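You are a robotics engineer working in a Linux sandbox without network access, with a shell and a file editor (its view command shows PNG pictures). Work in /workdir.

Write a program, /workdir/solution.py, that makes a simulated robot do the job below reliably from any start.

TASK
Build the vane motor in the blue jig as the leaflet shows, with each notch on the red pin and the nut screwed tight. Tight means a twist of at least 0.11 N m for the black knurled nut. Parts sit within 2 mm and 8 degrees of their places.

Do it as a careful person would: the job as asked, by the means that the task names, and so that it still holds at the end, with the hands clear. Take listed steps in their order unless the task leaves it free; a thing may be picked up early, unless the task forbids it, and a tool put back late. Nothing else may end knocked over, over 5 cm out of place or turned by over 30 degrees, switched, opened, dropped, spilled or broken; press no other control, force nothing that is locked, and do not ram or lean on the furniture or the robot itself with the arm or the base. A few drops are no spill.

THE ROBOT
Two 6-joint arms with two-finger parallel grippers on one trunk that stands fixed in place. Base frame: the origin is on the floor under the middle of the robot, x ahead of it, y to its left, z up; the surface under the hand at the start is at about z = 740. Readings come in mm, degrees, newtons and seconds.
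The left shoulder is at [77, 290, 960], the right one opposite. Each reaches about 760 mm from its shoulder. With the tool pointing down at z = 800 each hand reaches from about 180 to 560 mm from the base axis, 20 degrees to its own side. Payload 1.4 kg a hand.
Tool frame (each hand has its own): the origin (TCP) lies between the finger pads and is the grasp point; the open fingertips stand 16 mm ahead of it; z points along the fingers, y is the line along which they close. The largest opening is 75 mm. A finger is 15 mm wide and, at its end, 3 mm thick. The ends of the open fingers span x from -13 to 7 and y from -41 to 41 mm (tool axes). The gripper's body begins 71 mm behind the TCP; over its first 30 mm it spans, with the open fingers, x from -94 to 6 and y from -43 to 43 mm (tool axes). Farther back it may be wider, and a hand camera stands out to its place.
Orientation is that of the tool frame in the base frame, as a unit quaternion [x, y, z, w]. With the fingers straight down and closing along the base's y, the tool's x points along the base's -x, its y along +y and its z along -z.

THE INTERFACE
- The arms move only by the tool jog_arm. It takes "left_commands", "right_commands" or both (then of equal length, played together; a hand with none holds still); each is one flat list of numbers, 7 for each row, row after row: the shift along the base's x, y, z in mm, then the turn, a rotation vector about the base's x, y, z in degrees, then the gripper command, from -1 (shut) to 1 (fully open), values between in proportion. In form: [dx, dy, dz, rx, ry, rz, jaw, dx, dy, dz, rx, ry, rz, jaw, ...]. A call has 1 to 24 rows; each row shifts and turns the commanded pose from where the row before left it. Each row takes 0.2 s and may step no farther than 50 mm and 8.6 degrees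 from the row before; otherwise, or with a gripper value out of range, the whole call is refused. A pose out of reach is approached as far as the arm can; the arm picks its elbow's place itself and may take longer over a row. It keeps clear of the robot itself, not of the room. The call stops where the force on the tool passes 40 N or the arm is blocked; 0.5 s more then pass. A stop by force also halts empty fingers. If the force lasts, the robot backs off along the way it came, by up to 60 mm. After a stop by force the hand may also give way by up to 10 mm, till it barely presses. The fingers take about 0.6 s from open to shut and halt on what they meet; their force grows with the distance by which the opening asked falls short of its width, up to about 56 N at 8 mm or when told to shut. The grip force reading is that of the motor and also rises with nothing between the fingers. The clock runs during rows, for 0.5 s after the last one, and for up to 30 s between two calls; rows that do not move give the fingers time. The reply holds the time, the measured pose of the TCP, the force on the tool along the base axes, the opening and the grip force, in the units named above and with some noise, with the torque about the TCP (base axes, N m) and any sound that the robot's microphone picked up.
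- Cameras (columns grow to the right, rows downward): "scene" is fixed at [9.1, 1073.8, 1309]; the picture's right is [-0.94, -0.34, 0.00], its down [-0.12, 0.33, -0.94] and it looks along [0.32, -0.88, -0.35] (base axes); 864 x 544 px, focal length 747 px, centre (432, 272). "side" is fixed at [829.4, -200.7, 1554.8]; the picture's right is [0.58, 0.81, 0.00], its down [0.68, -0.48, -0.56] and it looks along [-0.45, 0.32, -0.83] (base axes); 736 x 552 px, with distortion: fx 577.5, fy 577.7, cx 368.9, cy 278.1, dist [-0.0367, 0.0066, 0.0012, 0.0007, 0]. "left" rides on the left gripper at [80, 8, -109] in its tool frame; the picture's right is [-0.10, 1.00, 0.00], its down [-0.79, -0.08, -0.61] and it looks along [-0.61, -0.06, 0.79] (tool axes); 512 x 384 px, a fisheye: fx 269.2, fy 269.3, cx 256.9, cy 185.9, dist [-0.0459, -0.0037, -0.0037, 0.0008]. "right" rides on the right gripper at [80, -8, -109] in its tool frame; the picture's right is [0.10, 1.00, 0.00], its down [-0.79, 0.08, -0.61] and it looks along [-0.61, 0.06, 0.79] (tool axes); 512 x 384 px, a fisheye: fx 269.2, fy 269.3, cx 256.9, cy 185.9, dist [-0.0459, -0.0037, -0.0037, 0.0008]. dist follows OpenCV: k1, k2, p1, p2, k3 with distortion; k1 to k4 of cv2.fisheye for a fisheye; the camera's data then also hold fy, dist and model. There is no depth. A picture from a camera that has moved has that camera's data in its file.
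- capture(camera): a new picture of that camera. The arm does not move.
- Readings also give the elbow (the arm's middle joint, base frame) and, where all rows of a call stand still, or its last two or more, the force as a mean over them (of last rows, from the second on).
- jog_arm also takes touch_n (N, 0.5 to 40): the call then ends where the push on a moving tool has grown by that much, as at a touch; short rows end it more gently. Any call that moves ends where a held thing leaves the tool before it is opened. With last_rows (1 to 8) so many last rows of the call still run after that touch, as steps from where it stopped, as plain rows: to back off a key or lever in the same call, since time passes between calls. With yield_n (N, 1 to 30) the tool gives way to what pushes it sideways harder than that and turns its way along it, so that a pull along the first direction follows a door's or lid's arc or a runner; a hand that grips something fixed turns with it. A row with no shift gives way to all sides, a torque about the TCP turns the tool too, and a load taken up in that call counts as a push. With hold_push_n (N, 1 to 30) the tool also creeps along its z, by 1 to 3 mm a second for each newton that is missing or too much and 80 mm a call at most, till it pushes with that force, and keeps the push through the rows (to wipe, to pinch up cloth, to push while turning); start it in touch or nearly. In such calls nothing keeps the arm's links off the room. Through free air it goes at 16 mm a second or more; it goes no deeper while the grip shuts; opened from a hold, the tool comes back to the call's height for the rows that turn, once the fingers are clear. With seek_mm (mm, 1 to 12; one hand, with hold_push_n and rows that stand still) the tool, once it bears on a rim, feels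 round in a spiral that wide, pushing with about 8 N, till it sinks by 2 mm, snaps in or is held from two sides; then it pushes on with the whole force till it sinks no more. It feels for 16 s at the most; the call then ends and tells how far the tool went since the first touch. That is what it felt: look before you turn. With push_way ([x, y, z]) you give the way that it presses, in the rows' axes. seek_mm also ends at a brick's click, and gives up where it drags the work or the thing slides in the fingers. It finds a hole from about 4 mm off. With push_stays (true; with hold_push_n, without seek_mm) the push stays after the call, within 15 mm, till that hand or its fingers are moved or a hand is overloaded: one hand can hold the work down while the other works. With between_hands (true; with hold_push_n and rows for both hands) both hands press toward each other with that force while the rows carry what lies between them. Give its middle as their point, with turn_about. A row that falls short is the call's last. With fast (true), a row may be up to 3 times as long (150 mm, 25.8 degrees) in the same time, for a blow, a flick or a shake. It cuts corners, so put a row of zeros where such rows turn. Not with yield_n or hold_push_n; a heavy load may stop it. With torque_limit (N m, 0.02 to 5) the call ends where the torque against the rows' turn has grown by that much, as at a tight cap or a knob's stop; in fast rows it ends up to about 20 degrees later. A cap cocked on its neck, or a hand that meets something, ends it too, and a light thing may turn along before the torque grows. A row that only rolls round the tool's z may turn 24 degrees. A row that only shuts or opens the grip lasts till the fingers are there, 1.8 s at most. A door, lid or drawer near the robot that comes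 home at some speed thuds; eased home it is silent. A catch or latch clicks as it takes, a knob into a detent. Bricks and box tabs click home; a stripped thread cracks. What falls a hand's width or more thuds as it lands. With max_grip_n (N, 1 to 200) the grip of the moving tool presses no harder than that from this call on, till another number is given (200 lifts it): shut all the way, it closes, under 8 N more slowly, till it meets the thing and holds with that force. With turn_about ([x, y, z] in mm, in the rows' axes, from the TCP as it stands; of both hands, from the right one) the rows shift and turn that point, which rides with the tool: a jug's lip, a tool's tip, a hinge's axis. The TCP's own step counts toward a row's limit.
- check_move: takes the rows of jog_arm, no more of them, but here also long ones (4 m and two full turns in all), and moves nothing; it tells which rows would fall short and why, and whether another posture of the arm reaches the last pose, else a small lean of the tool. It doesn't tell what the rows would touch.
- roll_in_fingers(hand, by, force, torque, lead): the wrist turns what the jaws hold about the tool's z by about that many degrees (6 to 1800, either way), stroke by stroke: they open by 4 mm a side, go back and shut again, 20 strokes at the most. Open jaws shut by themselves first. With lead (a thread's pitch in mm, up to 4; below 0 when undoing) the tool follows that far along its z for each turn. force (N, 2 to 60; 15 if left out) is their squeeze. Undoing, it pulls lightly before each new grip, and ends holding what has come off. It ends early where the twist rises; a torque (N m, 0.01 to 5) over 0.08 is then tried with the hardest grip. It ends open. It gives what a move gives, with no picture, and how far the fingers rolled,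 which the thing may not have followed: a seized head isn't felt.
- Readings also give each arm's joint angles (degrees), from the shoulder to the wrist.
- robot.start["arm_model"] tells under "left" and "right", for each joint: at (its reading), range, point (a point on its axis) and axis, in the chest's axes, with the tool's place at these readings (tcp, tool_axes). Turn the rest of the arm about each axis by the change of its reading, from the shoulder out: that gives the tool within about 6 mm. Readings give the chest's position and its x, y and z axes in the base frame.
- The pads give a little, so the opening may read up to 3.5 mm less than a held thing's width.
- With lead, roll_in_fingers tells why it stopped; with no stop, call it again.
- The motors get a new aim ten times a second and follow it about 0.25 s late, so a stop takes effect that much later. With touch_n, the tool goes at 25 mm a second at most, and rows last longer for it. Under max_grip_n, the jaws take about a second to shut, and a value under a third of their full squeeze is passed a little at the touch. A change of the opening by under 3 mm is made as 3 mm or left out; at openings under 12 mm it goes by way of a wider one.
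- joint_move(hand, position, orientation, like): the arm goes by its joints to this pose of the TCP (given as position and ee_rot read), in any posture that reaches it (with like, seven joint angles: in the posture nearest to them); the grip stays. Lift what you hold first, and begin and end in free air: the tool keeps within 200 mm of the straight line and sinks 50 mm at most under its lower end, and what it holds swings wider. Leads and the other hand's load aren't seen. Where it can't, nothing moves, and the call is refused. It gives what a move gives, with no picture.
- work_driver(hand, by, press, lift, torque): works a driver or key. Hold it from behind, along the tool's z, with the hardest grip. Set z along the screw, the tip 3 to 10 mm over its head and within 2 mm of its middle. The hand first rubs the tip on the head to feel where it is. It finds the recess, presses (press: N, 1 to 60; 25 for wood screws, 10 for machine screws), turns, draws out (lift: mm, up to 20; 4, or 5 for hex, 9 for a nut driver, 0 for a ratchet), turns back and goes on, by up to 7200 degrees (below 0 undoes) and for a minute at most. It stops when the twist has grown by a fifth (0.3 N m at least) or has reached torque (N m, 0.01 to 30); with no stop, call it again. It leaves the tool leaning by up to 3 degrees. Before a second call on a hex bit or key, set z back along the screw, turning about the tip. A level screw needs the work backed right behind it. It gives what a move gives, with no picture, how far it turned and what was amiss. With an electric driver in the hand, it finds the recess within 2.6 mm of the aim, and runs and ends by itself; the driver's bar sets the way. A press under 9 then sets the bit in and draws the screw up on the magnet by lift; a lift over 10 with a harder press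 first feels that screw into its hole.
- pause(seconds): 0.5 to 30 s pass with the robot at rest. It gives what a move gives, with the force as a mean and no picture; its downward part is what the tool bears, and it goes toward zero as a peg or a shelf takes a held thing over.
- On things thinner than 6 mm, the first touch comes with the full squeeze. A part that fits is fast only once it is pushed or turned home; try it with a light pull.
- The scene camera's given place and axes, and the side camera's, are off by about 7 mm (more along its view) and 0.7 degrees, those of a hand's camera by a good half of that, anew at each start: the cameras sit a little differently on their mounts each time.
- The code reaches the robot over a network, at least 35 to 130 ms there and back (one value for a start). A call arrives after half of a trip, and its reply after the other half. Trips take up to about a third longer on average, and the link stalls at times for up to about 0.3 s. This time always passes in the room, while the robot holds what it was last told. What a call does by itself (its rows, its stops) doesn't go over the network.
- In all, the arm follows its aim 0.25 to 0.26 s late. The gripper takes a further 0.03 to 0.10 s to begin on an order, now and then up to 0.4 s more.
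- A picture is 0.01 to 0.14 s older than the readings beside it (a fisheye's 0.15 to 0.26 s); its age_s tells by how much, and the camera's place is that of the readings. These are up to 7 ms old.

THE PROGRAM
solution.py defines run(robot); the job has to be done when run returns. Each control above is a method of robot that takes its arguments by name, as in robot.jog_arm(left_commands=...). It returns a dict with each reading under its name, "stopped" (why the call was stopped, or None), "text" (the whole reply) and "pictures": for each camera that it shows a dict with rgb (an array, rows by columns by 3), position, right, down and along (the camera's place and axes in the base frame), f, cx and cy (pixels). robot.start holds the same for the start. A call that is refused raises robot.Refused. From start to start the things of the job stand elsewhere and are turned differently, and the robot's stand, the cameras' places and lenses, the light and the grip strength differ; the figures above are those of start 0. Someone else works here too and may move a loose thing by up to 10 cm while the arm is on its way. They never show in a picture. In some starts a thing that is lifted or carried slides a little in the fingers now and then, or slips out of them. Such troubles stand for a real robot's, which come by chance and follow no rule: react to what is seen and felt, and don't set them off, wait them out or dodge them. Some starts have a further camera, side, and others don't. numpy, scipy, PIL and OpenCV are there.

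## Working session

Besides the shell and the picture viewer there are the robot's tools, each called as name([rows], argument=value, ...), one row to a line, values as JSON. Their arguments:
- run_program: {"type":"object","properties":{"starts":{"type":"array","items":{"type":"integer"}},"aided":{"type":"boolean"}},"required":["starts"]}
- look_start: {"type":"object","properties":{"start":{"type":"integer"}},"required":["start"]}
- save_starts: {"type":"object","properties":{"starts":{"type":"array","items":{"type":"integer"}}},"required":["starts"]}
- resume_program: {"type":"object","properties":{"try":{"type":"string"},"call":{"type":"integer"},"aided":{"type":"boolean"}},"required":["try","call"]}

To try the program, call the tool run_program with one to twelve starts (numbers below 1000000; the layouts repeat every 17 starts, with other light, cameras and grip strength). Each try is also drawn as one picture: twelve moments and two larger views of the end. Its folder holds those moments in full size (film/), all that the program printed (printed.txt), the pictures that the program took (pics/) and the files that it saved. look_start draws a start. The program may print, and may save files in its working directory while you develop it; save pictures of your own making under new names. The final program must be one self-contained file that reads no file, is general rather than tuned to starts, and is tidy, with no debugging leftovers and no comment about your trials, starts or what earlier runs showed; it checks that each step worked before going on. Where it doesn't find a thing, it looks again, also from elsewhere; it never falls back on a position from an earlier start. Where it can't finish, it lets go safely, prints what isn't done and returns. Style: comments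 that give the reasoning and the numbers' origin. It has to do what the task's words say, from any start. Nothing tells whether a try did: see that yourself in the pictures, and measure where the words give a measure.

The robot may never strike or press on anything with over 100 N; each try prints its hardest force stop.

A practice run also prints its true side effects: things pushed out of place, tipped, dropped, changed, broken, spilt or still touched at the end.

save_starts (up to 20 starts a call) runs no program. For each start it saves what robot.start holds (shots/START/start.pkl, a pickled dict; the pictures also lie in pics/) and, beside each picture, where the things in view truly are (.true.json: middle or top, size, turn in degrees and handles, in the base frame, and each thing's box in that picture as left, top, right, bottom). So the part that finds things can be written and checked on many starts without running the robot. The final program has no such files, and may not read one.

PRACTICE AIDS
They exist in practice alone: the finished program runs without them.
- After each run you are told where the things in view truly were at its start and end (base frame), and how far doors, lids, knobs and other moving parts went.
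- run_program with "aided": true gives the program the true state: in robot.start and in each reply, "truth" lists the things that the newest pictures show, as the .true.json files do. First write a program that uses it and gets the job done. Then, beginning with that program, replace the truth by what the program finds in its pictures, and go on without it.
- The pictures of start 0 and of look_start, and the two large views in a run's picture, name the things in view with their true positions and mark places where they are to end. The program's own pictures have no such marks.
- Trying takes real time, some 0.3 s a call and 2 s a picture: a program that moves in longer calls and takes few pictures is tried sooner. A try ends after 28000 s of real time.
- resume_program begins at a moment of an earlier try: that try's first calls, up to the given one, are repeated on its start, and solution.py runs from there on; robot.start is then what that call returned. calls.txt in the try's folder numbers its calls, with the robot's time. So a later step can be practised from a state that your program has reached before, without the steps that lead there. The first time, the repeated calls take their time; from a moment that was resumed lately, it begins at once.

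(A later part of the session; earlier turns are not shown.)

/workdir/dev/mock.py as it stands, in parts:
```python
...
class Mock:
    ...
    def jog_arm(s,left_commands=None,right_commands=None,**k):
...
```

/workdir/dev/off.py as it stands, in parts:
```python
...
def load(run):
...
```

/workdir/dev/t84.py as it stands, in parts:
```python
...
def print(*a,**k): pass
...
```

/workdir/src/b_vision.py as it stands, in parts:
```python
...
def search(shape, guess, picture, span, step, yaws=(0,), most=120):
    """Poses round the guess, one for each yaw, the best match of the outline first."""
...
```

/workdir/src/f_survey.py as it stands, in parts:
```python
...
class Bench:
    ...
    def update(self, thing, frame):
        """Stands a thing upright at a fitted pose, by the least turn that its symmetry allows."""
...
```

```bash
cd /workdir && for s in 304 307; do echo "#### $s"; awk '/^== vane/{p=1} /^== upper/{p=0} p' runs/053_start$s/trace.txt | grep -v -E 'jig |rotor |check' | cut -c1-200; done
```

```text
#### 304
== vane call 130 left (8, 6)  cost 1.8 at [432. -28.] to [480. 111. 774.] yaws [-77, 1]
   drift 0.4 50
   at [0.6 1.  4.3] [-0.3 -0.3  0.1]
   at [1.3 1.5 5.6] [-0.2 -0.2 -0.1]
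   at [0.6 0.6 2.6] [-0.2 -0.2 -0. ]
   gripped 3.1 59.0
  over 23.3 [ 0.1 -1.2 27.1 -0.1 -0.3  0.2] [0. 0.]  
  peck [ 1.4 -0.1 15.5 -0.2 -1.2 -0. ] [-5.0, 1.0, 0.1]
  true [ 0.6 -0.5 15.6 -0.2 -1.1  0.2] 0.5
  placed 0 0.0 [0. 0. 0. 0. 0. 0.] [([468.0, 100.0, 785.0], 1.0, 0)]
  placed 13 0.87 [0. 0. 0. 0. 0. 0.] [([468.0, 100.0, 785.0], 1.0, 0)]
== vane call 157 left (0, 3)  cost 2.3 at [399. -35.] to [464. 125. 774.] yaws [-77, 91]
   at [-0.9 -1.2 -2.8] [0.1 0.3 0. ]
   gripped 3.0 58.4
   drift 0.3 45
  over 23.3 [ 0.4  1.1 28.6 -0.3  0.1  0.1] [0. 0.]  
  peck [-0.5 -0.7 17.  -1.4  0.6  0.1] [-1.5, 1.6, 1.4]
  true [-0.6 -0.3 16.9 -1.4  0.5 -0.7] 0.5
  true [-0.3 -0.4 15.2 -1.7  0.5  0.3] 0.5
  true [-0.2 -0.4 13.1 -1.9  0.6  0. ] 0.5
  true [-0.3 -0.4 12.1 -2.   0.8  0.2] 0.5
  placed 3 0.2 [0. 0. 0. 0. 0. 0.] [([468.0, 100.0, 785.0], 1.0, 0), ([450.0, 114.0, 785.0], 90.0, 0)]
  placed 15 1.0 [0. 0. 0. 0. 0. 0.] [([468.0, 100.0, 785.0], 1.0, 0), ([450.0, 114.0, 785.0], 90.0, 0)]
== vane call 192 left (16, 6)  cost 2.9 at [464. -20.] to [465.  96. 774.] yaws [-77, -89]
   drift 0.6 47
   drift 0.4 47
   at [-0.7 -0.3  0.7] [0.1 0.1 0.2]
   gripped 3.0 58.6
  over 23.3 [-0.1  1.  26.3  0.4 -0.1 -0.2] [0. 0.]  
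  peck [-0.6 -1.9 24.4 -0.2 -0.1  0.1] [-0.9, 0.3, 3.7]
  over 23.3 [-0.3 -2.1 24.9 -0.2 -0.1  0.3] [0. 0.]  
  peck [ 0.2  0.7 18.3  0.6 -0.3 -0.2] [-0.2, -0.6, 1.3]
  true [ 0.5  0.4 18.1  0.6 -0.1  0.4] 0.5
  placed 0 0.0 [0. 0. 0. 0. 0. 0.] [([449.0, 85.0, 786.0], -90.0, 0), ([468.0, 100.0, 785.0], 1.0, 0), ([450.0, 114.0, 785.0], 90.0, 0)]
  placed 15 1.0 [0. 0. 0. 0. 0. 0.] [([449.0, 85.0, 786.0], -90.0, 0), ([468.0, 100.0, 785.0], 1.0, 0), ([450.0, 114.0, 785.0], 90.0, 0)]
== vane call 217 right (30, -5)  cost 4.4 at [498. -11.] to [450. 110. 774.] yaws [103, 1]
   drift 0.3 47
   at [-0.6  0.3 -0.7] [-0.2  0.3  0.1]
   gripped 3.0 58.7
  over 23.3 [ 1.6 -0.1 29.1  0.1  0.1 -0.1] [0. 0.]  
  peck [ 0.2 -1.4 20.2 -0.3  0.9 -0.1] [-2.4, -4.7, 0.6]
  lower [ 0.6 -0.2 15.6 -0.1  0.1  0.1] [3.2, 3.4, -0.6]
   drift 0.3 50
  true [ 0.6  0.4 15.5 -0.1  0.  -0.9] 0.5
  placed 15 1.0 [0. 0. 0. 0. 0. 0.] [([435.0, 100.0, 785.0], -179.0, 0), ([449.0, 85.0, 785.0], -90.0, 0), ([468.0, 100.0, 785.0], 1.0, 0), ([450.0, 114.0, 785.0], 90.0, 0)]
#### 307
== vane call 162 left (8, 6)  cost 2.1 at [428. -23.] to [505. 121. 774.] yaws [-91, 91]
   drift 0.6 46
   at [ 0.3 -0.5  2.3] [-0.2 -0.1  0.2]
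   gripped 2.9 49.9
  over 23.3 [-0.3  0.9 26.2 -0.2  0.2  0.1] [0. 0.]  
  peck [-0.  -1.6 17.4 -1.2  0.4 -0.1] [-3.7, 0.7, -0.3]
  true [-0.6 -0.4 17.3 -0.9  0.3 -0.2] 0.5
  true [-0.  -0.4 18.1 -1.1 -0.  -0.1] 0.5
  placed 0 0.0 [0. 0. 0. 0. 0. 0.] [([499.0, 114.0, 785.0], 90.0, 0)]
  placed 15 1.0 [0. 0. 0. 0. 0. 0.] [([499.0, 114.0, 785.0], 90.0, 0)]
== vane call 189 left (16, 6)  cost 3.1 at [463. -25.] to [520. 106. 774.] yaws [-91, 1]
   drift 0.3 39
   at [-1.7 -1.7  1.8] [ 0.2  0.  -0. ]
   at [ 0.7 -0.  -0.1] [-0.4 -0.5  0.1]
   gripped 2.9 49.8
  over 23.3 [-0.8  1.  30.   0.   0.2 -0.2] [0. 0.]  
  peck [ 1.4 -0.3 16.6 -0.7 -0.9  0.1] [-4.8, 1.4, 0.2]
  true [ 0.6 -0.5 17.1 -0.6 -0.7 -0.4] 0.5
  placed 0 0.0 [0. 0. 0. 0. 0. 0.] [([514.0, 101.0, 785.0], 1.0, 0), ([499.0, 114.0, 785.0], 91.0, 0)]
  placed 15 1.0 [0. 0. 0. 0. 0. 0.] [([514.0, 101.0, 785.0], 1.0, 0), ([499.0, 114.0, 785.0], 91.0, 0)]
== vane call 211 right (36, -3)  cost 5.4 at [497. -24.] to [490. 106. 774.] yaws [89, 2]
   at [-1.6  2.5 -1.8] [-0.7  1.1 -0.1]
   at [-1.1  0.3 -1. ] [-0.3  0.6 -0.1]
   gripped 3.1 50.0
  over 23.3 [ 1.   1.2 27.6  0.1  0.2  0. ] [0. 0.]  
  peck [ 1.3  0.1 23.4 -0.2  0.5 -0. ] [-0.2, 1.0, 1.6]
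  over 23.3 [ 0.6  0.9 23.4 -0.1  0.5  1. ] [ 0.   -0.25]  
  peck [ 0.5 -0.  22.5  0.1  0.6 -0.2] [-0.2, -1.0, 1.9]
   drift 0.3 45
  over 23.3 [ 0.3  0.4 22.4  0.2  0.7 -0.5] [ 0.  -0.5]  
  peck [ 0.5 -0.3 16.9 -0.6  1.   0. ] [-4.9, -4.9, 0.5]
  true [-0.2  0.2 16.9 -0.6  1.  -1.1] 0.5
   drift 0.3 43
  true [ 0.4  0.1 16.3 -1.3  1.1  0.8] 0.5
  placed 15 1.0 [0. 0. 0. 0. 0. 0.] [([484.0, 99.0, 785.0], -178.0, 0), ([514.0, 101.0, 785.0], 1.0, 0), ([499.0, 114.0, 785.0], 91.0, 0)]
== vane call 250 right (24, -3)  cost 7.8 at [531. -20.] to [352.   4. 740.] yaws [90, 0]
   drift 0.4 32
   drift 3.7 42
   drift 1.3 42
   drift 0.4 42
   at [ 1.3 -0.1  0.6] [ 0.1 -0.2  0.2]
   at [ 0.5 -1.1  0.6] [-0.3 -0.3 -0. ]
   gripped 2.9 50.1
  set down [ 0.6  1.7  0.1  0.3 -0.  -0. ] [-0.6, -0.4, 7.0] [ 49.  38. 105.  24. 109.  49.]
== vane call 274 left (8, 6)  cost 1.8 at [353.   6.] to [505.  91. 774.] yaws [0, -88]
   felt 40 0.84 [-2.2 -0.5  2.  -0.  -0.   0. ] level 742.2 [-2.0, 2.5, 7.4]
   at [ 0.8  0.8 -0.8] [0.2 0.1 0.1]
   gripped 2.9 50.2
  over 23.3 [-1.5 -1.3 27.   0.2 -0.2  0.2] [0. 0.]  
  peck [-1.  -0.5 17.6  0.1 -0.1 -0.1] [-3.9, 1.4, -0.3]
  true [-1.  -0.3 17.6  0.1 -0.1  0.4] -0.5
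   drift 0.7 48
  placed 0 0.0 [0. 0. 0. 0. 0. 0.] [([500.0, 83.0, 785.0], 92.0, 0), ([484.0, 99.0, 785.0], -179.0, 0), ([514.0, 100.0, 785.0], 0.0, 0), ([499.0, 114.0, 785.0], 91.0, 0)]
  placed 15 1.0 [0. 0. 0. 0. 0. 0.] [([500.0, 83.0, 785.0], 92.0, 0), ([484.0, 99.0, 785.0], -179.0, 0), ([514.0, 100.0, 785.0], 0.0, 0), ([499.0, 114.0, 785.0], 91.0, 0)]
```

```bash
cd /workdir && cat dev/wrap.py; ls runs/053_start304/ck_*; python3 - <<'EOF'
import pickle,numpy as np
np.set_printoptions(precision=2,suppress=True,linewidth=200)
s,log,notes=pickle.load(open('runs/053_start304/log.pkl','rb'))
for i in range(138,158):
    n,k,r=log[i]
    rows=np.reshape(k.get('left_commands',[]),(-1,7))
    print(i+1,n,len(rows),rows[:,6] if len(rows)<8 else '',r.get('clock'),r.get('left_position'),r.get('left_grip_width'),r.get('left_ft_force'),[(t['centre'],t['yaw'],t['tilt']) for t in r.get('truth') or [] if 'vane' in t['name'] and t['centre'][2]>770])
    if 145<=i<=151 and len(rows)<8: print(rows)
EOF
```

```text
# ======== practice wrapper ========
import pickle as _pk, traceback as _tb, time as _time, io as _io
np.set_printoptions(suppress=True,linewidth=200)
class _Log:
    def __init__(s,robot): s.r=robot; s.start=robot.start; s.Refused=robot.Refused; s.log=[]; s.notes=[]; s.base=0; s.start0=robot.start
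    def __getattr__(s,name):
        f=getattr(s.r,name)
        def g(**k):
            r=f(**k); s.log.append((name,k,r)); return r
        return g
for _k,_v in (('UP_NUT',UPTURNED[NUT]),('UP_LOW',UPTURNED[LOWER_PLATE]),('UP_UPP',UPTURNED[UPPER_PLATE]),('RIM_LOW',ON_RIM[LOWER_PLATE]),('RIM_UPP',ON_RIM[UPPER_PLATE])): globals()[_k]=_v
del _v
Thing.strayed=False; Kinematics.span=75; Way.taking=0; Job.moves=0
_NAMED={k:v for k,v in globals().items() if isinstance(v,Shape) or v is ENDWISE or (isinstance(v,type) and v.__module__==Shape.__module__)}
def _named(): return _NAMED
class _P(_pk.Pickler):
    def persistent_id(s,o):
        if o is LOG: return 'LOG'
        if isinstance(o,(Shape,type,Part)): return next((k for k,v in _named().items() if v is o),None)
    def reducer_override(s,o):
        import copyreg
        if any(type(o) is v for v in _named().values()) and not isinstance(o,Shape): return (copyreg._reconstructor,(type(o),object,None),o.__dict__)
        return NotImplemented
class _U(_pk.Unpickler):
    def persistent_load(s,k): return globals()[k]
def checkpoint(job):
    with open('ck_%d.pkl'%(LOG.base+len(LOG.log)),'wb') as f: _P(f).dump((job,LOG.start0))
def resumed(robot):
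    import base64,zlib
    job,LOG.start0=_U(_io.BytesIO(zlib.decompress(base64.b64decode(RESUME[1])))).load(); LOG.base=RESUME[0]
    for a in job.arms: a.refused=getattr(a,'refused',[])
    if 'patch' in globals(): patch(job)
    return job
_run=run
def run(robot):
    global LOG
    LOG=_Log(robot); t=_time.process_time()
    LOG.start0={k:({c:{a:b for a,b in p.items() if a!='rgb'} for c,p in v.items()} if k=='pictures' else v) for k,v in robot.start.items()}
    try: _run(LOG)
    except BaseException: _tb.print_exc()
    print('calls',len(LOG.log),'cpu %.0f'%(_time.process_time()-t))
    _pk.dump((LOG.start0,LOG.log,LOG.notes),open('log.pkl','wb'))
runs/053_start304/ck_109.pkl
runs/053_start304/ck_116.pkl
runs/053_start304/ck_130.pkl
runs/053_start304/ck_145.pkl
runs/053_start304/ck_157.pkl
runs/053_start304/ck_170.pkl
runs/053_start304/ck_192.pkl
runs/053_start304/ck_203.pkl
runs/053_start304/ck_217.pkl
runs/053_start304/ck_227.pkl
runs/053_start304/ck_246.pkl
runs/053_start304/ck_258.pkl
runs/053_start304/ck_271.pkl
runs/053_start304/ck_300.pkl
runs/053_start304/ck_316.pkl
runs/053_start304/ck_331.pkl
runs/053_start304/ck_347.pkl
runs/053_start304/ck_360.pkl
runs/053_start304/ck_38.pkl
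runs/053_start304/ck_49.pkl
runs/053_start304/ck_59.pkl
runs/053_start304/ck_69.pkl
runs/053_start304/ck_83.pkl
runs/053_start304/ck_96.pkl
139 jog_arm 6 [-0.52 -0.52 -0.52 -0.52 -0.52 -0.52] 271.0 [415.8, -33.3, 781.5] 17.5 [-0.2, -0.4, 2.1] []
140 jog_arm 5 [-0.52 -0.52 -0.52 -0.52 -0.52] 272.6 [414.4, -31.5, 787.2] 17.5 [-1.0, 1.3, -2.1] []
141 jog_arm 5 [-0.52 -0.52 -0.52 -0.52 -0.52] 274.2 [416.4, -33.8, 782.8] 17.5 [0.8, 1.1, 1.5] []
142 jog_arm 5 [-0.52 -0.52 -0.52 -0.52 -0.52] 275.9 [415.0, -31.9, 788.3] 17.5 [2.2, -1.9, -1.8] []
143 jog_arm 5 [-0.52 -0.52 -0.52 -0.52 -0.52] 277.5 [415.4, -33.3, 779.8] 17.5 [0.9, 1.0, 0.8] []
144 jog_arm 4 [-0.52 -0.52 -1.   -1.  ] 279.1 [416.1, -32.8, 780.1] 3.1 [0.5, -0.4, -0.1] []
145 capture 0 [] None None None None []
146 jog_arm 20  284.6 [468.7, 102.0, 848.4] 3.0 [-0.6, 0.0, 0.8] [([464.0, 98.0, 826.0], -1.0, 0)]
147 capture 0 [] None None None None [([464.0, 98.0, 826.0], -1.0, 0)]
[]
148 jog_arm 5 [-1. -1. -1. -1. -1.] 286.9 [469.3, 104.6, 835.3] 3.0 [-1.2, -0.5, 1.4] [([465.0, 101.0, 813.0], 0.0, 0)]
[[ 0.7   0.81  0.88  0.02  0.05  0.08 -1.  ]
 [ 0.26  1.03 -8.13  0.09  0.15  0.19 -1.  ]
 [ 0.07  0.54 -4.06  0.04  0.07  0.09 -1.  ]
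 [ 0.    0.    0.    0.    0.    0.   -1.  ]
 [ 0.    0.    0.    0.    0.    0.   -1.  ]]
149 capture 0 [] None None None None [([465.0, 101.0, 813.0], 0.0, 0)]
[]
150 jog_arm 7 [-1. -1. -1. -1. -1. -1. -1.] 289.4 [468.5, 103.4, 823.8] 3.0 [-5.0, 1.0, 0.1] [([464.0, 100.0, 801.0], 0.0, 1)]
[[ 1.19 -2.16  7.84 -0.29 -0.46 -0.42 -1.  ]
 [ 3.54 -5.28 -0.09 -1.63 -0.69 -0.49 -1.  ]
 [-2.32  3.77  0.03  1.17  0.44  0.35 -1.  ]
 [-2.25  1.   -8.34  0.45  1.   -0.   -1.  ]
 [-2.39  1.07 -8.29  0.45  1.    0.   -1.  ]
 [ 0.    0.    0.    0.    0.    0.   -1.  ]
 [ 0.    0.    0.    0.    0.    0.   -1.  ]]
151 capture 0 [] None None None None [([464.0, 100.0, 801.0], 0.0, 1)]
[]
152 jog_arm 4 [-1.   -1.   -0.68 -0.68] 291.3 [468.8, 103.1, 824.7] 12.0 [-3.1, 0.2, -0.1] [([468.0, 100.0, 785.0], 1.0, 0)]
[[ 2.63 -1.68  5.18 -0.38 -0.95 -0.01 -1.  ]
 [ 0.    0.    0.    0.    0.    0.   -1.  ]
 [ 0.    0.    0.    0.    0.    0.   -0.68]
 [ 0.    0.    0.    0.    0.    0.   -0.68]]
153 jog_arm 6 [-0.68 -0.68 -0.68 -0.68 -0.68 -0.68] 293.1 [469.5, 102.3, 850.2] 12.0 [-0.9, 0.6, -2.5] [([468.0, 100.0, 785.0], 1.0, 0)]
154 jog_arm 4 [-0.68 -0.68  1.    1.  ] 294.9 [469.8, 102.5, 850.1] 75.0 [-2.8, 1.7, -0.6] [([468.0, 100.0, 785.0], 1.0, 0)]
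155 capture 0 [] None None None None [([468.0, 100.0, 785.0], 1.0, 0)]
156 jog_arm 24  301.0 [458.7, 111.5, 866.0] 75.0 [2.1, -1.0, -0.5] [([468.0, 100.0, 785.0], 1.0, 0)]
157 capture 0 [] None None None None [([468.0, 100.0, 785.0], 1.0, 0)]
158 jog_arm 14  308.3 [383.3, -39.3, 856.6] 75.0 [2.6, -3.2, 1.2] [([468.0, 100.0, 785.0], 1.0, 0)]
```

```bash
cd /workdir && cat > dev/rel.py <<'EOF'
"""rel.py RUN CALL VARIANT: writes a solution.py that repeats the release that follows this call, with a variation"""
import sys,pickle,numpy as np
run,call,var=sys.argv[1],int(sys.argv[2]),sys.argv[3]
s,log,notes=pickle.load(open(f'/workdir/runs/{run}/log.pkl','rb'))
n,k,r=log[call]; key=[x for x in k if 'commands' in x][0]; rows=np.reshape(k[key],(-1,7)).tolist()
open('/workdir/solution.py','w').write(f'''
import numpy as np
ROWS={rows!r}; KEY={key!r}; VAR={var!r}; H=KEY.split('_')[0]
def run(robot):
    def go(rows,**k):
        r=robot.jog_arm(**{{KEY:np.ravel(rows).tolist()}},**k)
        print(r[H+'_position'],r[H+'_grip_width'],r[H+'_finger_force'],r[H+'_ft_force'],[(t['centre'],t['yaw'],t['tilt']) for t in r.get('truth') or [] if 'vane' in t['name'] and t['centre'][2]>770],r['stopped'])
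    still=lambda jaw,n=2:[[0,0,0,0,0,0,jaw]]*n
    if VAR=='same': go(ROWS)
    else:
        go(ROWS[:2])
        exec(VAR)
        go(ROWS[2:])
    go(still(ROWS[-1][6],1))
''')
EOF
python3 dev/rel.py 053_start304 151 same
```

```text
(no output)
```

resume_program(try="053_start304", call=151, aided=true)

```text
start 304: the program ran to its end; ended at 292 s after 2 calls; force stops 0; side effects: none; picture: runs/054_start304/film.png
truly, at the start (base frame, mm): ball bearing middle [301.0, -20.0, 744.0], turned -74.0 degrees; bronze end plate middle [338.0, 223.0, 745.0], turned -100.0 degrees; ball bearing middle [352.0, -192.0, 744.0], turned -75.0 degrees; bronze end plate middle [512.0, 182.0, 745.0], turned 41.0 degrees; dark motor cylinder middle [325.0, 137.0, 752.0], turned -95.0 degrees; slotted rotor middle [436.0, -112.0, 778.0], turned 30.0 degrees; fibre vane middle [481.0, -21.0, 755.0], turned -78.0 degrees; fibre vane middle [448.0, -28.0, 755.0], turned -78.0 degrees; fibre vane middle [414.0, -35.0, 755.0], turned -78.0 degrees; fibre vane middle [381.0, -42.0, 755.0], turned -78.0 degrees; black knurled nut middle [554.0, -119.0, 748.0], turned -174.0 degrees; nylon parts holder middle [459.0, -25.0, 756.0], turned 102.0 degrees; fine P400 sanding disc middle [540.0, 373.0, 761.0], turned 115.0 degrees; leaflet middle [701.0, -20.0, 873.0], turned -90.0 degrees
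truly, at the end (base frame, mm): ball bearing middle [450.0, 100.0, 765.0], turned 16.0 degrees; bronze end plate middle [450.0, 100.0, 769.0], turned -90.0 degrees; ball bearing middle [352.0, -192.0, 744.0], turned -75.0 degrees; bronze end plate middle [512.0, 182.0, 745.0], turned 41.0 degrees; dark motor cylinder middle [451.0, 100.0, 786.0], turned -90.0 degrees; slotted rotor middle [450.0, 100.0, 786.0], turned 0.0 degrees; fibre vane middle [481.0, -21.0, 755.0], turned -78.0 degrees; fibre vane middle [447.0, -28.0, 755.0], turned -78.0 degrees; fibre vane middle [468.0, 100.0, 785.0], turned 3.0 degrees; fibre vane middle [381.0, -42.0, 755.0], turned -78.0 degrees; black knurled nut middle [554.0, -119.0, 748.0], turned -174.0 degrees; nylon parts holder middle [459.0, -25.0, 756.0], turned 102.0 degrees; leaflet middle [701.0, -20.0, 873.0], turned -90.0 degrees; yellow-taped bundle middle [135.0, -480.0, 758.0], turned -179.0 degrees; fine P400 sanding disc middle [540.0, 373.0, 761.0], turned 115.0 degrees; red-taped bundle middle [65.0, -480.0, 758.0], turned -180.0 degrees
truly, parts that move: brown tube carton left bottom flap turns from 90 (shut) to 0 (open) degrees: 0 at the start, 0 to 0 on the way, 0 at the end
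[468.9, 103.3, 824.6] 12.0 0.0 [-2.4, 1.2, -0.6] [([468.0, 100.0, 785.0], 3.0, 0)] None
[468.9, 103.3, 824.6] 12.0 0.1 [-2.7, 0.8, -0.2] [([468.0, 100.0, 785.0], 3.0, 0)] None
```

```bash
cd /workdir && python3 dev/rel.py 053_start304 151 "go(still(-1,4),max_grip_n=2);go(still(-1,4))"
```

```text
(no output)
```

resume_program(try="053_start304", call=151, aided=true)

```text
start 304: the program ran to its end; ended at 295 s after 5 calls; force stops 0; side effects: none; picture: runs/055_start304/film.png
truly, at the start (base frame, mm): ball bearing middle [301.0, -20.0, 744.0], turned -74.0 degrees; bronze end plate middle [338.0, 223.0, 745.0], turned -100.0 degrees; ball bearing middle [352.0, -192.0, 744.0], turned -75.0 degrees; bronze end plate middle [512.0, 182.0, 745.0], turned 41.0 degrees; dark motor cylinder middle [325.0, 137.0, 752.0], turned -95.0 degrees; slotted rotor middle [436.0, -112.0, 778.0], turned 30.0 degrees; fibre vane middle [481.0, -21.0, 755.0], turned -78.0 degrees; fibre vane middle [448.0, -28.0, 755.0], turned -78.0 degrees; fibre vane middle [414.0, -35.0, 755.0], turned -78.0 degrees; fibre vane middle [381.0, -42.0, 755.0], turned -78.0 degrees; black knurled nut middle [554.0, -119.0, 748.0], turned -174.0 degrees; nylon parts holder middle [459.0, -25.0, 756.0], turned 102.0 degrees; fine P400 sanding disc middle [540.0, 373.0, 761.0], turned 115.0 degrees; leaflet middle [701.0, -20.0, 873.0], turned -90.0 degrees
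truly, at the end (base frame, mm): bronze end plate middle [450.0, 100.0, 769.0], turned -90.0 degrees; ball bearing middle [352.0, -192.0, 744.0], turned -75.0 degrees; bronze end plate middle [512.0, 182.0, 745.0], turned 41.0 degrees; dark motor cylinder middle [451.0, 100.0, 786.0], turned -90.0 degrees; slotted rotor middle [450.0, 100.0, 786.0], turned 0.0 degrees; fibre vane middle [481.0, -21.0, 755.0], turned -78.0 degrees; fibre vane middle [447.0, -28.0, 755.0], turned -78.0 degrees; fibre vane middle [466.0, 100.0, 785.0], turned -1.0 degrees; fibre vane middle [381.0, -42.0, 755.0], turned -78.0 degrees; black knurled nut middle [554.0, -119.0, 748.0], turned -174.0 degrees; nylon parts holder middle [459.0, -25.0, 756.0], turned 102.0 degrees; leaflet middle [701.0, -20.0, 873.0], turned -90.0 degrees; yellow-taped bundle middle [135.0, -480.0, 758.0], turned -179.0 degrees; fine P400 sanding disc middle [540.0, 373.0, 761.0], turned 115.0 degrees; red-taped bundle middle [65.0, -480.0, 758.0], turned -180.0 degrees; medium P240 sanding disc middle [685.0, 369.0, 761.0], turned 95.0 degrees
[469.2, 103.2, 824.6] 3.0 59.1 [-4.3, 2.2, -0.6] [([464.0, 100.0, 802.0], 0.0, 1)] None
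[469.1, 103.2, 824.7] 3.6 6.1 [0.3, -0.3, 1.0] [([465.0, 100.0, 802.0], 0.0, 1)] None
[469.1, 103.2, 824.6] 3.6 6.1 [0.5, -1.0, 0.6] [([465.0, 100.0, 802.0], 0.0, 1)] None
[469.3, 103.4, 824.6] 11.6 0.0 [-1.1, 0.3, -0.1] [([466.0, 100.0, 785.0], -1.0, 0)] None
[469.3, 103.4, 824.6] 11.6 0.0 [-0.6, 1.0, -0.3] [([466.0, 100.0, 785.0], -1.0, 0)] None
```

```bash
cd /workdir && python3 dev/rel.py 053_start304 151 "
for d in (3,4,5,6,7,8,9,10):
    r=robot.jog_arm(left_commands=[d,0,0,0,0,0,-1,-d,0,0,0,0,0,-1,0,0,0,0,0,0,-1])
    if r['left_position'][0]>469.9: break
go(still(-1,1))"
```

```text
(no output)
```

resume_program(try="053_start304", call=151, aided=true)

```text
start 304: the program ran to its end; ended at 294 s after 5 calls; force stops 0; side effects: none; picture: runs/056_start304/film.png
truly, at the start (base frame, mm): ball bearing middle [301.0, -20.0, 744.0], turned -74.0 degrees; bronze end plate middle [338.0, 223.0, 745.0], turned -100.0 degrees; ball bearing middle [352.0, -192.0, 744.0], turned -75.0 degrees; bronze end plate middle [512.0, 182.0, 745.0], turned 41.0 degrees; dark motor cylinder middle [325.0, 137.0, 752.0], turned -95.0 degrees; slotted rotor middle [436.0, -112.0, 778.0], turned 30.0 degrees; fibre vane middle [481.0, -21.0, 755.0], turned -78.0 degrees; fibre vane middle [448.0, -28.0, 755.0], turned -78.0 degrees; fibre vane middle [414.0, -35.0, 755.0], turned -78.0 degrees; fibre vane middle [381.0, -42.0, 755.0], turned -78.0 degrees; black knurled nut middle [554.0, -119.0, 748.0], turned -174.0 degrees; nylon parts holder middle [459.0, -25.0, 756.0], turned 102.0 degrees; fine P400 sanding disc middle [540.0, 373.0, 761.0], turned 115.0 degrees; leaflet middle [701.0, -20.0, 873.0], turned -90.0 degrees
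truly, at the end (base frame, mm): bronze end plate middle [450.0, 100.0, 769.0], turned -90.0 degrees; ball bearing middle [352.0, -192.0, 744.0], turned -75.0 degrees; bronze end plate middle [512.0, 182.0, 745.0], turned 41.0 degrees; dark motor cylinder middle [451.0, 100.0, 786.0], turned -90.0 degrees; slotted rotor middle [450.0, 100.0, 786.0], turned -1.0 degrees; fibre vane middle [481.0, -21.0, 755.0], turned -78.0 degrees; fibre vane middle [447.0, -28.0, 755.0], turned -78.0 degrees; fibre vane middle [467.0, 99.0, 785.0], turned -1.0 degrees; fibre vane middle [381.0, -42.0, 755.0], turned -78.0 degrees; black knurled nut middle [554.0, -119.0, 748.0], turned -174.0 degrees; nylon parts holder middle [459.0, -25.0, 756.0], turned 102.0 degrees; leaflet middle [701.0, -20.0, 873.0], turned -90.0 degrees; yellow-taped bundle middle [135.0, -480.0, 758.0], turned -179.0 degrees; fine P400 sanding disc middle [540.0, 373.0, 761.0], turned 115.0 degrees; red-taped bundle middle [65.0, -480.0, 758.0], turned -180.0 degrees; medium P240 sanding disc middle [685.0, 369.0, 761.0], turned 95.0 degrees
[469.2, 103.2, 824.6] 3.0 59.1 [-4.3, 2.2, -0.6] [([464.0, 100.0, 802.0], 0.0, 1)] None
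[470.8, 102.6, 827.3] 3.0 58.9 [0.9, -1.2, 1.1] [([466.0, 99.0, 804.0], 0.0, 1)] None
[469.6, 102.8, 824.7] 12.0 0.1 [1.9, -1.0, 0.8] [([467.0, 99.0, 785.0], -1.0, 0)] None
[469.6, 102.8, 824.7] 12.0 0.0 [2.9, -1.2, 0.1] [([467.0, 99.0, 785.0], -1.0, 0)] None
```

```bash
cd /workdir && cat dev/t98.py | head -50; python3 dev/t98.py 052 053 >/dev/null 2>&1; python3 dev/t104.py
```

```text
"""believed against true place of a held vane over the rotor"""
import re,glob,sys,numpy as np,pickle
from multiprocessing import Pool
def one(run):
    out=[]
    try: T=open(run+'/trace.txt').read(); s,log,notes=pickle.load(open(run+'/log.pkl','rb'))
    except: return out
    heads=[(int(m[2]),m[0]) for m in re.finditer(r'== (\w[\w ]*?) call (\d+).*',T)]
    if not heads or heads[0][0]>80: return out
    axis=None
    for n,k,r in log:
        for t in r.get('truth') or []:
            if 'rotor' in t['name'] and t['centre'][2]==786: axis=np.array(t['centre'][:2])
    if axis is None: return out
    J={n[1]:n[3] for n in notes if n[0]=='jig'}; H={n[1]:n[3] for n in notes if n[0]=='held' and n[2]=='vane'}
    for (c,h),(c2,_) in zip(heads,heads[1:]+[(len(log),'')]):
        m=re.match(r'== vane call (\d+) (\w+) \((\S+), (\S+)\).* at \[\s*(\S+)\s+(\S+)\s*\] to .* yaws \[(\S+), (\S+)\]',h)
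        if not m: continue
        seq=[];last=None;final=None
        for i in range(c+1,c2+1):
            tr=log[i-1][2].get('truth')
            if log[i-1][0]!='capture' or not tr: continue
            V=[t for t in tr if 'vane' in t['name'] and np.hypot(*(np.array(t['centre'][:2])-axis))<25]
            hi=[t for t in V if t['centre'][2]>787]
            if hi and i in J and i in H:
                b=np.linalg.inv(J[i])@H[i]; cam=np.linalg.inv(J[i])[:3,3]; p=b[:3,3]+11.5*b[:3,2]
                to=lambda v:np.array([-v[1],v[0],v[2]])
                last=hi[0]; seq.append((i,to(p),np.r_[np.array(last['centre'][:2])-axis,last['centre'][2]-740],to(cam),last['tilt']))
            elif last and not hi:
                lo=[t for t in V if np.hypot(*(np.array(t['centre'][:2])-last['centre'][:2]))<6]
                if lo: final=np.array(lo[0]['centre'][:2])-axis; break
        if seq: out.append(dict(run=run[5:],call=c,hand=m[2],lean=int(m[3]),across=float(m[4]),at=(float(m[5]),float(m[6])),yaws=(int(m[7]),int(m[8])),seq=seq,final=final,axis=axis))
    return out
if __name__=='__main__':
    runs=sorted(r for a in sys.argv[1:] for r in glob.glob('runs/'+a+'*'))
    with Pool(3) as p: D=sum(p.map(one,runs,1),[])
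    pickle.dump(D,open('/tmp/held_vanes.pkl','wb')); print(len(D))
93 54
az 0 n23 0.31 k3 | 180 n17 0.37 k3 | 270 n14 0.22 k0
new True n54 0.30 k6
how lower n10 0.21 k2 | peck n21 0.43 k2 | true n23 0.23 k2
across -5.0 n14 0.15 k1 | -3.0 n3 1.02 k2 | 3.0 n12 0.26 k0 | 6.0 n25 0.33 k3
lean -8 n4 0.03 k0 | 0 n15 0.28 k0 | 8 n7 0.43 k1 | 16 n10 0.41 k2 | 24 n9 0.44 k1 | 30 n5 -0.39 k0 | 36 n4 0.76 k2
true 14 n28 0.58 k4 | 15 n26 0.01 k2 | 16 n15 -0.40 k0
bel 13.5 n5 -0.00 k0 | 14.0 n24 0.55 k3 | 14.5 n12 0.02 k1 | 15.0 n12 0.26 k2 | 15.5 n1 0.00 k0
side 0 n33 0.28 k4 | 1 n19 0.37 k2 | 3 n2 0.00 k0
roll 0 n22 0.42 k3 | 1 n22 0.23 k2 | 2 n9 0.01 k0 | 3 n1 2.06 k1
pitch 0 n26 0.24 k3 | 1 n16 0.19 k1 | 2 n10 0.71 k2 | 3 n2 0.00 k0
yaw 0 n27 0.27 k3 | 1 n19 0.21 k1 | 2 n5 0.81 k2 | 3 n3 0.33 k0
rise 12 n3 0.02 k0 | 14 n16 0.44 k4 | 16 n23 0.23 k2 | 18 n12 0.34 k0
hand left n30 0.31 k2 | right n24 0.30 k4
```

```bash
cd /workdir && python3 dev/rel.py 053_start304 151 "
go([[0,0,-5,0,0,0,-1]]*3+still(-1,2))
go([[0,0,4,0,0,0,-1]]+still(-1,2))"
```

```text
(no output)
```

resume_program(try="053_start304", call=151, aided=true)

```text
start 304: the program ran to its end; ended at 295 s after 5 calls; force stops 0; side effects: none; picture: runs/057_start304/film.png
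truly, at the start (base frame, mm): ball bearing middle [301.0, -20.0, 744.0], turned -74.0 degrees; bronze end plate middle [338.0, 223.0, 745.0], turned -100.0 degrees; ball bearing middle [352.0, -192.0, 744.0], turned -75.0 degrees; bronze end plate middle [512.0, 182.0, 745.0], turned 41.0 degrees; dark motor cylinder middle [325.0, 137.0, 752.0], turned -95.0 degrees; slotted rotor middle [436.0, -112.0, 778.0], turned 30.0 degrees; fibre vane middle [481.0, -21.0, 755.0], turned -78.0 degrees; fibre vane middle [448.0, -28.0, 755.0], turned -78.0 degrees; fibre vane middle [414.0, -35.0, 755.0], turned -78.0 degrees; fibre vane middle [381.0, -42.0, 755.0], turned -78.0 degrees; black knurled nut middle [554.0, -119.0, 748.0], turned -174.0 degrees; nylon parts holder middle [459.0, -25.0, 756.0], turned 102.0 degrees; fine P400 sanding disc middle [540.0, 373.0, 761.0], turned 115.0 degrees; leaflet middle [701.0, -20.0, 873.0], turned -90.0 degrees
truly, at the end (base frame, mm): bronze end plate middle [450.0, 100.0, 769.0], turned -90.0 degrees; ball bearing middle [352.0, -192.0, 744.0], turned -75.0 degrees; bronze end plate middle [512.0, 182.0, 745.0], turned 41.0 degrees; dark motor cylinder middle [451.0, 100.0, 786.0], turned -90.0 degrees; slotted rotor middle [450.0, 100.0, 786.0], turned -1.0 degrees; fibre vane middle [481.0, -21.0, 755.0], turned -78.0 degrees; fibre vane middle [447.0, -28.0, 755.0], turned -78.0 degrees; fibre vane middle [467.0, 100.0, 785.0], turned 0.0 degrees; fibre vane middle [381.0, -42.0, 755.0], turned -78.0 degrees; black knurled nut middle [554.0, -119.0, 748.0], turned -174.0 degrees; nylon parts holder middle [459.0, -25.0, 756.0], turned 102.0 degrees; leaflet middle [701.0, -20.0, 873.0], turned -90.0 degrees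; yellow-taped bundle middle [135.0, -480.0, 758.0], turned -179.0 degrees; fine P400 sanding disc middle [540.0, 373.0, 761.0], turned 115.0 degrees; red-taped bundle middle [65.0, -480.0, 758.0], turned -180.0 degrees; medium P240 sanding disc middle [685.0, 369.0, 761.0], turned 95.0 degrees
[469.2, 103.2, 824.6] 3.0 59.1 [-4.3, 2.2, -0.6] [([464.0, 100.0, 802.0], 0.0, 1)] None
[471.5, 102.6, 817.7] 3.0 59.0 [0.3, 1.5, 1.0] [([467.0, 99.0, 795.0], 0.0, 1)] None
[471.1, 102.6, 817.5] 3.0 59.5 [-0.7, 0.2, 0.7] [([467.0, 99.0, 795.0], 0.0, 1)] None
[471.2, 102.6, 817.4] 12.0 0.1 [1.4, 0.0, 1.1] [([467.0, 100.0, 785.0], 0.0, 0)] None
[471.1, 102.7, 817.4] 12.0 0.0 [1.6, -0.2, 1.3] [([467.0, 100.0, 785.0], 0.0, 0)] None
```

```bash
cd /workdir && python3 - <<'EOF'
import re,glob,collections
first=collections.Counter(); later=collections.Counter(); nl=collections.Counter()
for f in sorted(glob.glob('runs/04[4-9]*/trace.txt')+glob.glob('runs/05[0-3]*/trace.txt')):
    T=open(f).read()
    for b in T.split('\n== ')[1:]:
        if b.startswith('vane'):
            L=[int(x) for x in re.findall(r'  placed (\d+) ',b)]
            if L: first[L[0]]+=1; later.update(L[1:]); nl[len(L)]+=1
print(sorted(first.items())); print(sorted(later.items())); print(nl)
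# where do slips happen
C=collections.Counter()
for f in sorted(glob.glob('runs/0[345]*/trace.txt')):
    T=open(f).read()
    for b in T.split('\n== ')[1:]:
        m=re.search(r'Trying again, because (.*)',b)
        if m and ('left the tool' in m[1] or 'not in the fingers' in m[1]):
            pre=b[:m.start()]
            C[(b.split(' call')[0],'peck' in pre, 'over' in pre)]+=1
print(C)
# plates' tilt and height at the accepted look
import numpy as np
for name in ('lower plate','upper plate','cylinder','bearing','rotor','nut'):
    R=[]
    for f in sorted(glob.glob('runs/04[4-9]*/trace.txt')+glob.glob('runs/05[0-3]*/trace.txt')):
        for b in open(f).read().split('\n== ')[1:]:
            if b.startswith(name+' call'):
                L=re.findall(r'  placed \d+ (\S+) \[([^\]]*)\]',b)
                if L:
                    v=np.array(L[-1][1].split(),float); R.append((np.hypot(*v[3:5]),v[2],abs(v[5]),len(L),f[5:17]))
    a=np.array([r[:4] for r in R]); print(name,len(a),'tilt',np.percentile(a[:,0],[50,90,99,100]).round(1),'z',np.percentile(a[:,1],[0,50,90,99,100]).round(1),'yaw',np.percentile(a[:,2],[50,90,100]).round(1),'looks',np.bincount(a[:,3].astype(int)),[r[4] for r in sorted(R)[-2:]])
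EOF
```

```text
[(0, 71), (1, 3), (2, 3), (3, 14), (4, 10), (5, 10), (6, 30), (7, 10), (8, 6), (10, 3), (11, 1), (12, 12), (13, 5), (14, 8), (15, 52)]
[(0, 3), (3, 2), (4, 1), (6, 2), (8, 2), (10, 3), (11, 2), (12, 3), (13, 4), (14, 4), (15, 70)]
Counter({1: 147, 2: 86, 3: 5})
Counter({('upper plate', False, False): 9, ('lower plate', False, False): 3, ('nut', False, False): 2, ('upper plate off its foot', False, False): 2, ('bearing', False, False): 2, ('rotor', False, False): 2, ('cylinder', False, False): 1, ('vane', False, False): 1})
lower plate 59 tilt [0.4 0.8 1.5 1.8] z [-1.1 -0.3  0.2  0.7  0.9] yaw [0.3 1.8 3.5] looks [ 0 59] ['045_start243', '053_start308']
upper plate 60 tilt [0.7 1.3 2.8 4.3] z [-1.4 -0.2  0.7  1.5  1.6] yaw [0.3 1.1 2.3] looks [ 0 59  0  0  1] ['052_start299', '053_start318']
cylinder 59 tilt [0.6 1.1 1.4 1.4] z [-1.5  0.   0.7  1.6  1.7] yaw [0.5 1.9 2.8] looks [ 0 59] ['052_start287', '050_start265']
bearing 118 tilt [0.6 1.4 2.2 2.2] z [-2.2 -0.3  0.5  1.7  1.8] yaw [0.  0.  0.1] looks [  0 117   1] ['047_start257', '045_start248']
rotor 59 tilt [0.4 0.9 1.5 1.8] z [-0.9  0.1  0.6  1.4  1.5] yaw [0.4 1.2 2.3] looks [ 0 59] ['052_start290', '050_start265']
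nut 58 tilt [1.1 1.9 2.3 2.3] z [-2.7  0.1  1.4  1.8  1.8] yaw [0.  0.  0.1] looks [ 0 45  8  4  1] ['045_start249', '052_start299']
```

```bash
cd /workdir && sed -n 1,375p src/a_geometry.py | grep -n -A42 'class Fingers'; cat dev/ed.py; cat dev/mk.sh
```

```text
336:class Fingers:
337-    """The gripper at one opening, in the tool frame, as measured in its own pictures."""
338-
339-    DEPTHS = [-16, 0, 8, 12, 20, 35, 52]                 # behind the TCP
340-    THICK = [2.8, 5.6, 6.9, 7.7, 11.05, 17.2, 24.5]
341-    BACK = [-6, -21, -29, -33, -41, -60, -96]            # the wide side's edge
342-    FRONT = 7                                            # the flat side, toward the camera
343-
344-    def __init__(self, opening):
345-        self.half = opening / 2
346-
347-    def corners(self, side):
348-        return np.array([[x, side * (self.half + y), -depth]
349-                         for depth, thick, back in zip(self.DEPTHS, self.THICK, self.BACK)
350-                         for x, y in ((self.FRONT, 0), (self.FRONT, thick), (back, 0))])
351-
352-    def clearance(self, points):
353-        """About how far the nearest of the points is from fingers, body, camera and its rod."""
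354-        x, y, depth = points[..., 0], np.abs(points[..., 1]) - self.half, -points[..., 2]
355-        finger = np.max([x - self.FRONT, 0.7 * (np.interp(depth, self.DEPTHS, self.BACK) - x),
356-                         -y, y - np.interp(depth, self.DEPTHS, self.THICK), -16 - depth], axis=0)
357-        body = np.max([50 - depth, x - 10, -98 - x, y + self.half - 46 - 19 * (depth > 98)], axis=0)
358-        camera = (np.abs((points - [87, 0, -118]) @ rotation([0, -0.66, 0])) - [24, 26, 14]).max(-1)
359-        rod = np.max([110 - depth, x - 105, -x, y + self.half - 22], axis=0)
360-        return np.min([finger, body, camera, rod], axis=(0, -1))
361-
362-    def seen_from(self, eye):
363-        """The silhouettes: the flat side's outer edge, the inner face's far edge, the tip."""
364-        rows = []
365-        for side in (1, -1):
366-            outer = np.arange(-14.5, 42, 1.5)
367-            outer = np.c_[0 * outer + self.FRONT,
368-                          side * (self.half + np.interp(outer, self.DEPTHS, self.THICK)), -outer]
369-            inner = np.linspace([-12, side * (self.half + 0.7), 11], [-40, side * (self.half + 0.7), -30], 25)
370-            tip = np.linspace([7, side * (self.half + 1.2), 16], [7, side * (self.half + 1.8), 16], 8)
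371-            rows += [np.c_[line, np.gradient(line, axis=0)] for line in (outer, inner, tip)]
372-        rows = np.concatenate(rows)
373-        return rows[:, :3], rows[:, 3:] / np.linalg.norm(rows[:, 3:], axis=1)[:, None], 0 * rows[:, 0]
374-
375-
def sub(path, old, new):
    path='/workdir/src/'+[f for f in __import__('os').listdir('/workdir/src') if f.startswith(path)][0]
    s=open(path).read()
    assert s.count(old)==1, (path, old[:70], s.count(old))
    open(path,'w').write(s.replace(old,new))
def between(path, first, last, new):
    """replaces from `first` up to (not including) `last`"""
    path='/workdir/src/'+[f for f in __import__('os').listdir('/workdir/src') if f.startswith(path)][0]
    s=open(path).read(); assert s.count(first)==1,(first,s.count(first)); a=s.index(first); b=s.index(last,a+1) if last else len(s)
    open(path,'w').write(s[:a]+new+s[b:])
#!/bin/bash
# mk.sh "args1" "args2" ...
export OMP_NUM_THREADS=1 OPENBLAS_NUM_THREADS=1
i=0; for a in "$@"; do i=$((i+1)); echo "timeout 560 python3 -u /workdir/dev/mock.py $a > /tmp/m$i.txt 2>&1"; done | xargs -P2 -I{} bash -c "{}"
i=0; for a in "$@"; do i=$((i+1)); echo "#### $a"; grep -A40 Traceback /tmp/m$i.txt | grep -v MOCK | tail -7; grep -E '^==|MOCK|Not done|^!!' /tmp/m$i.txt | cut -c1-${W:-60} | sed 's/ call 1//; s/ at \[.*//' ; done
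```

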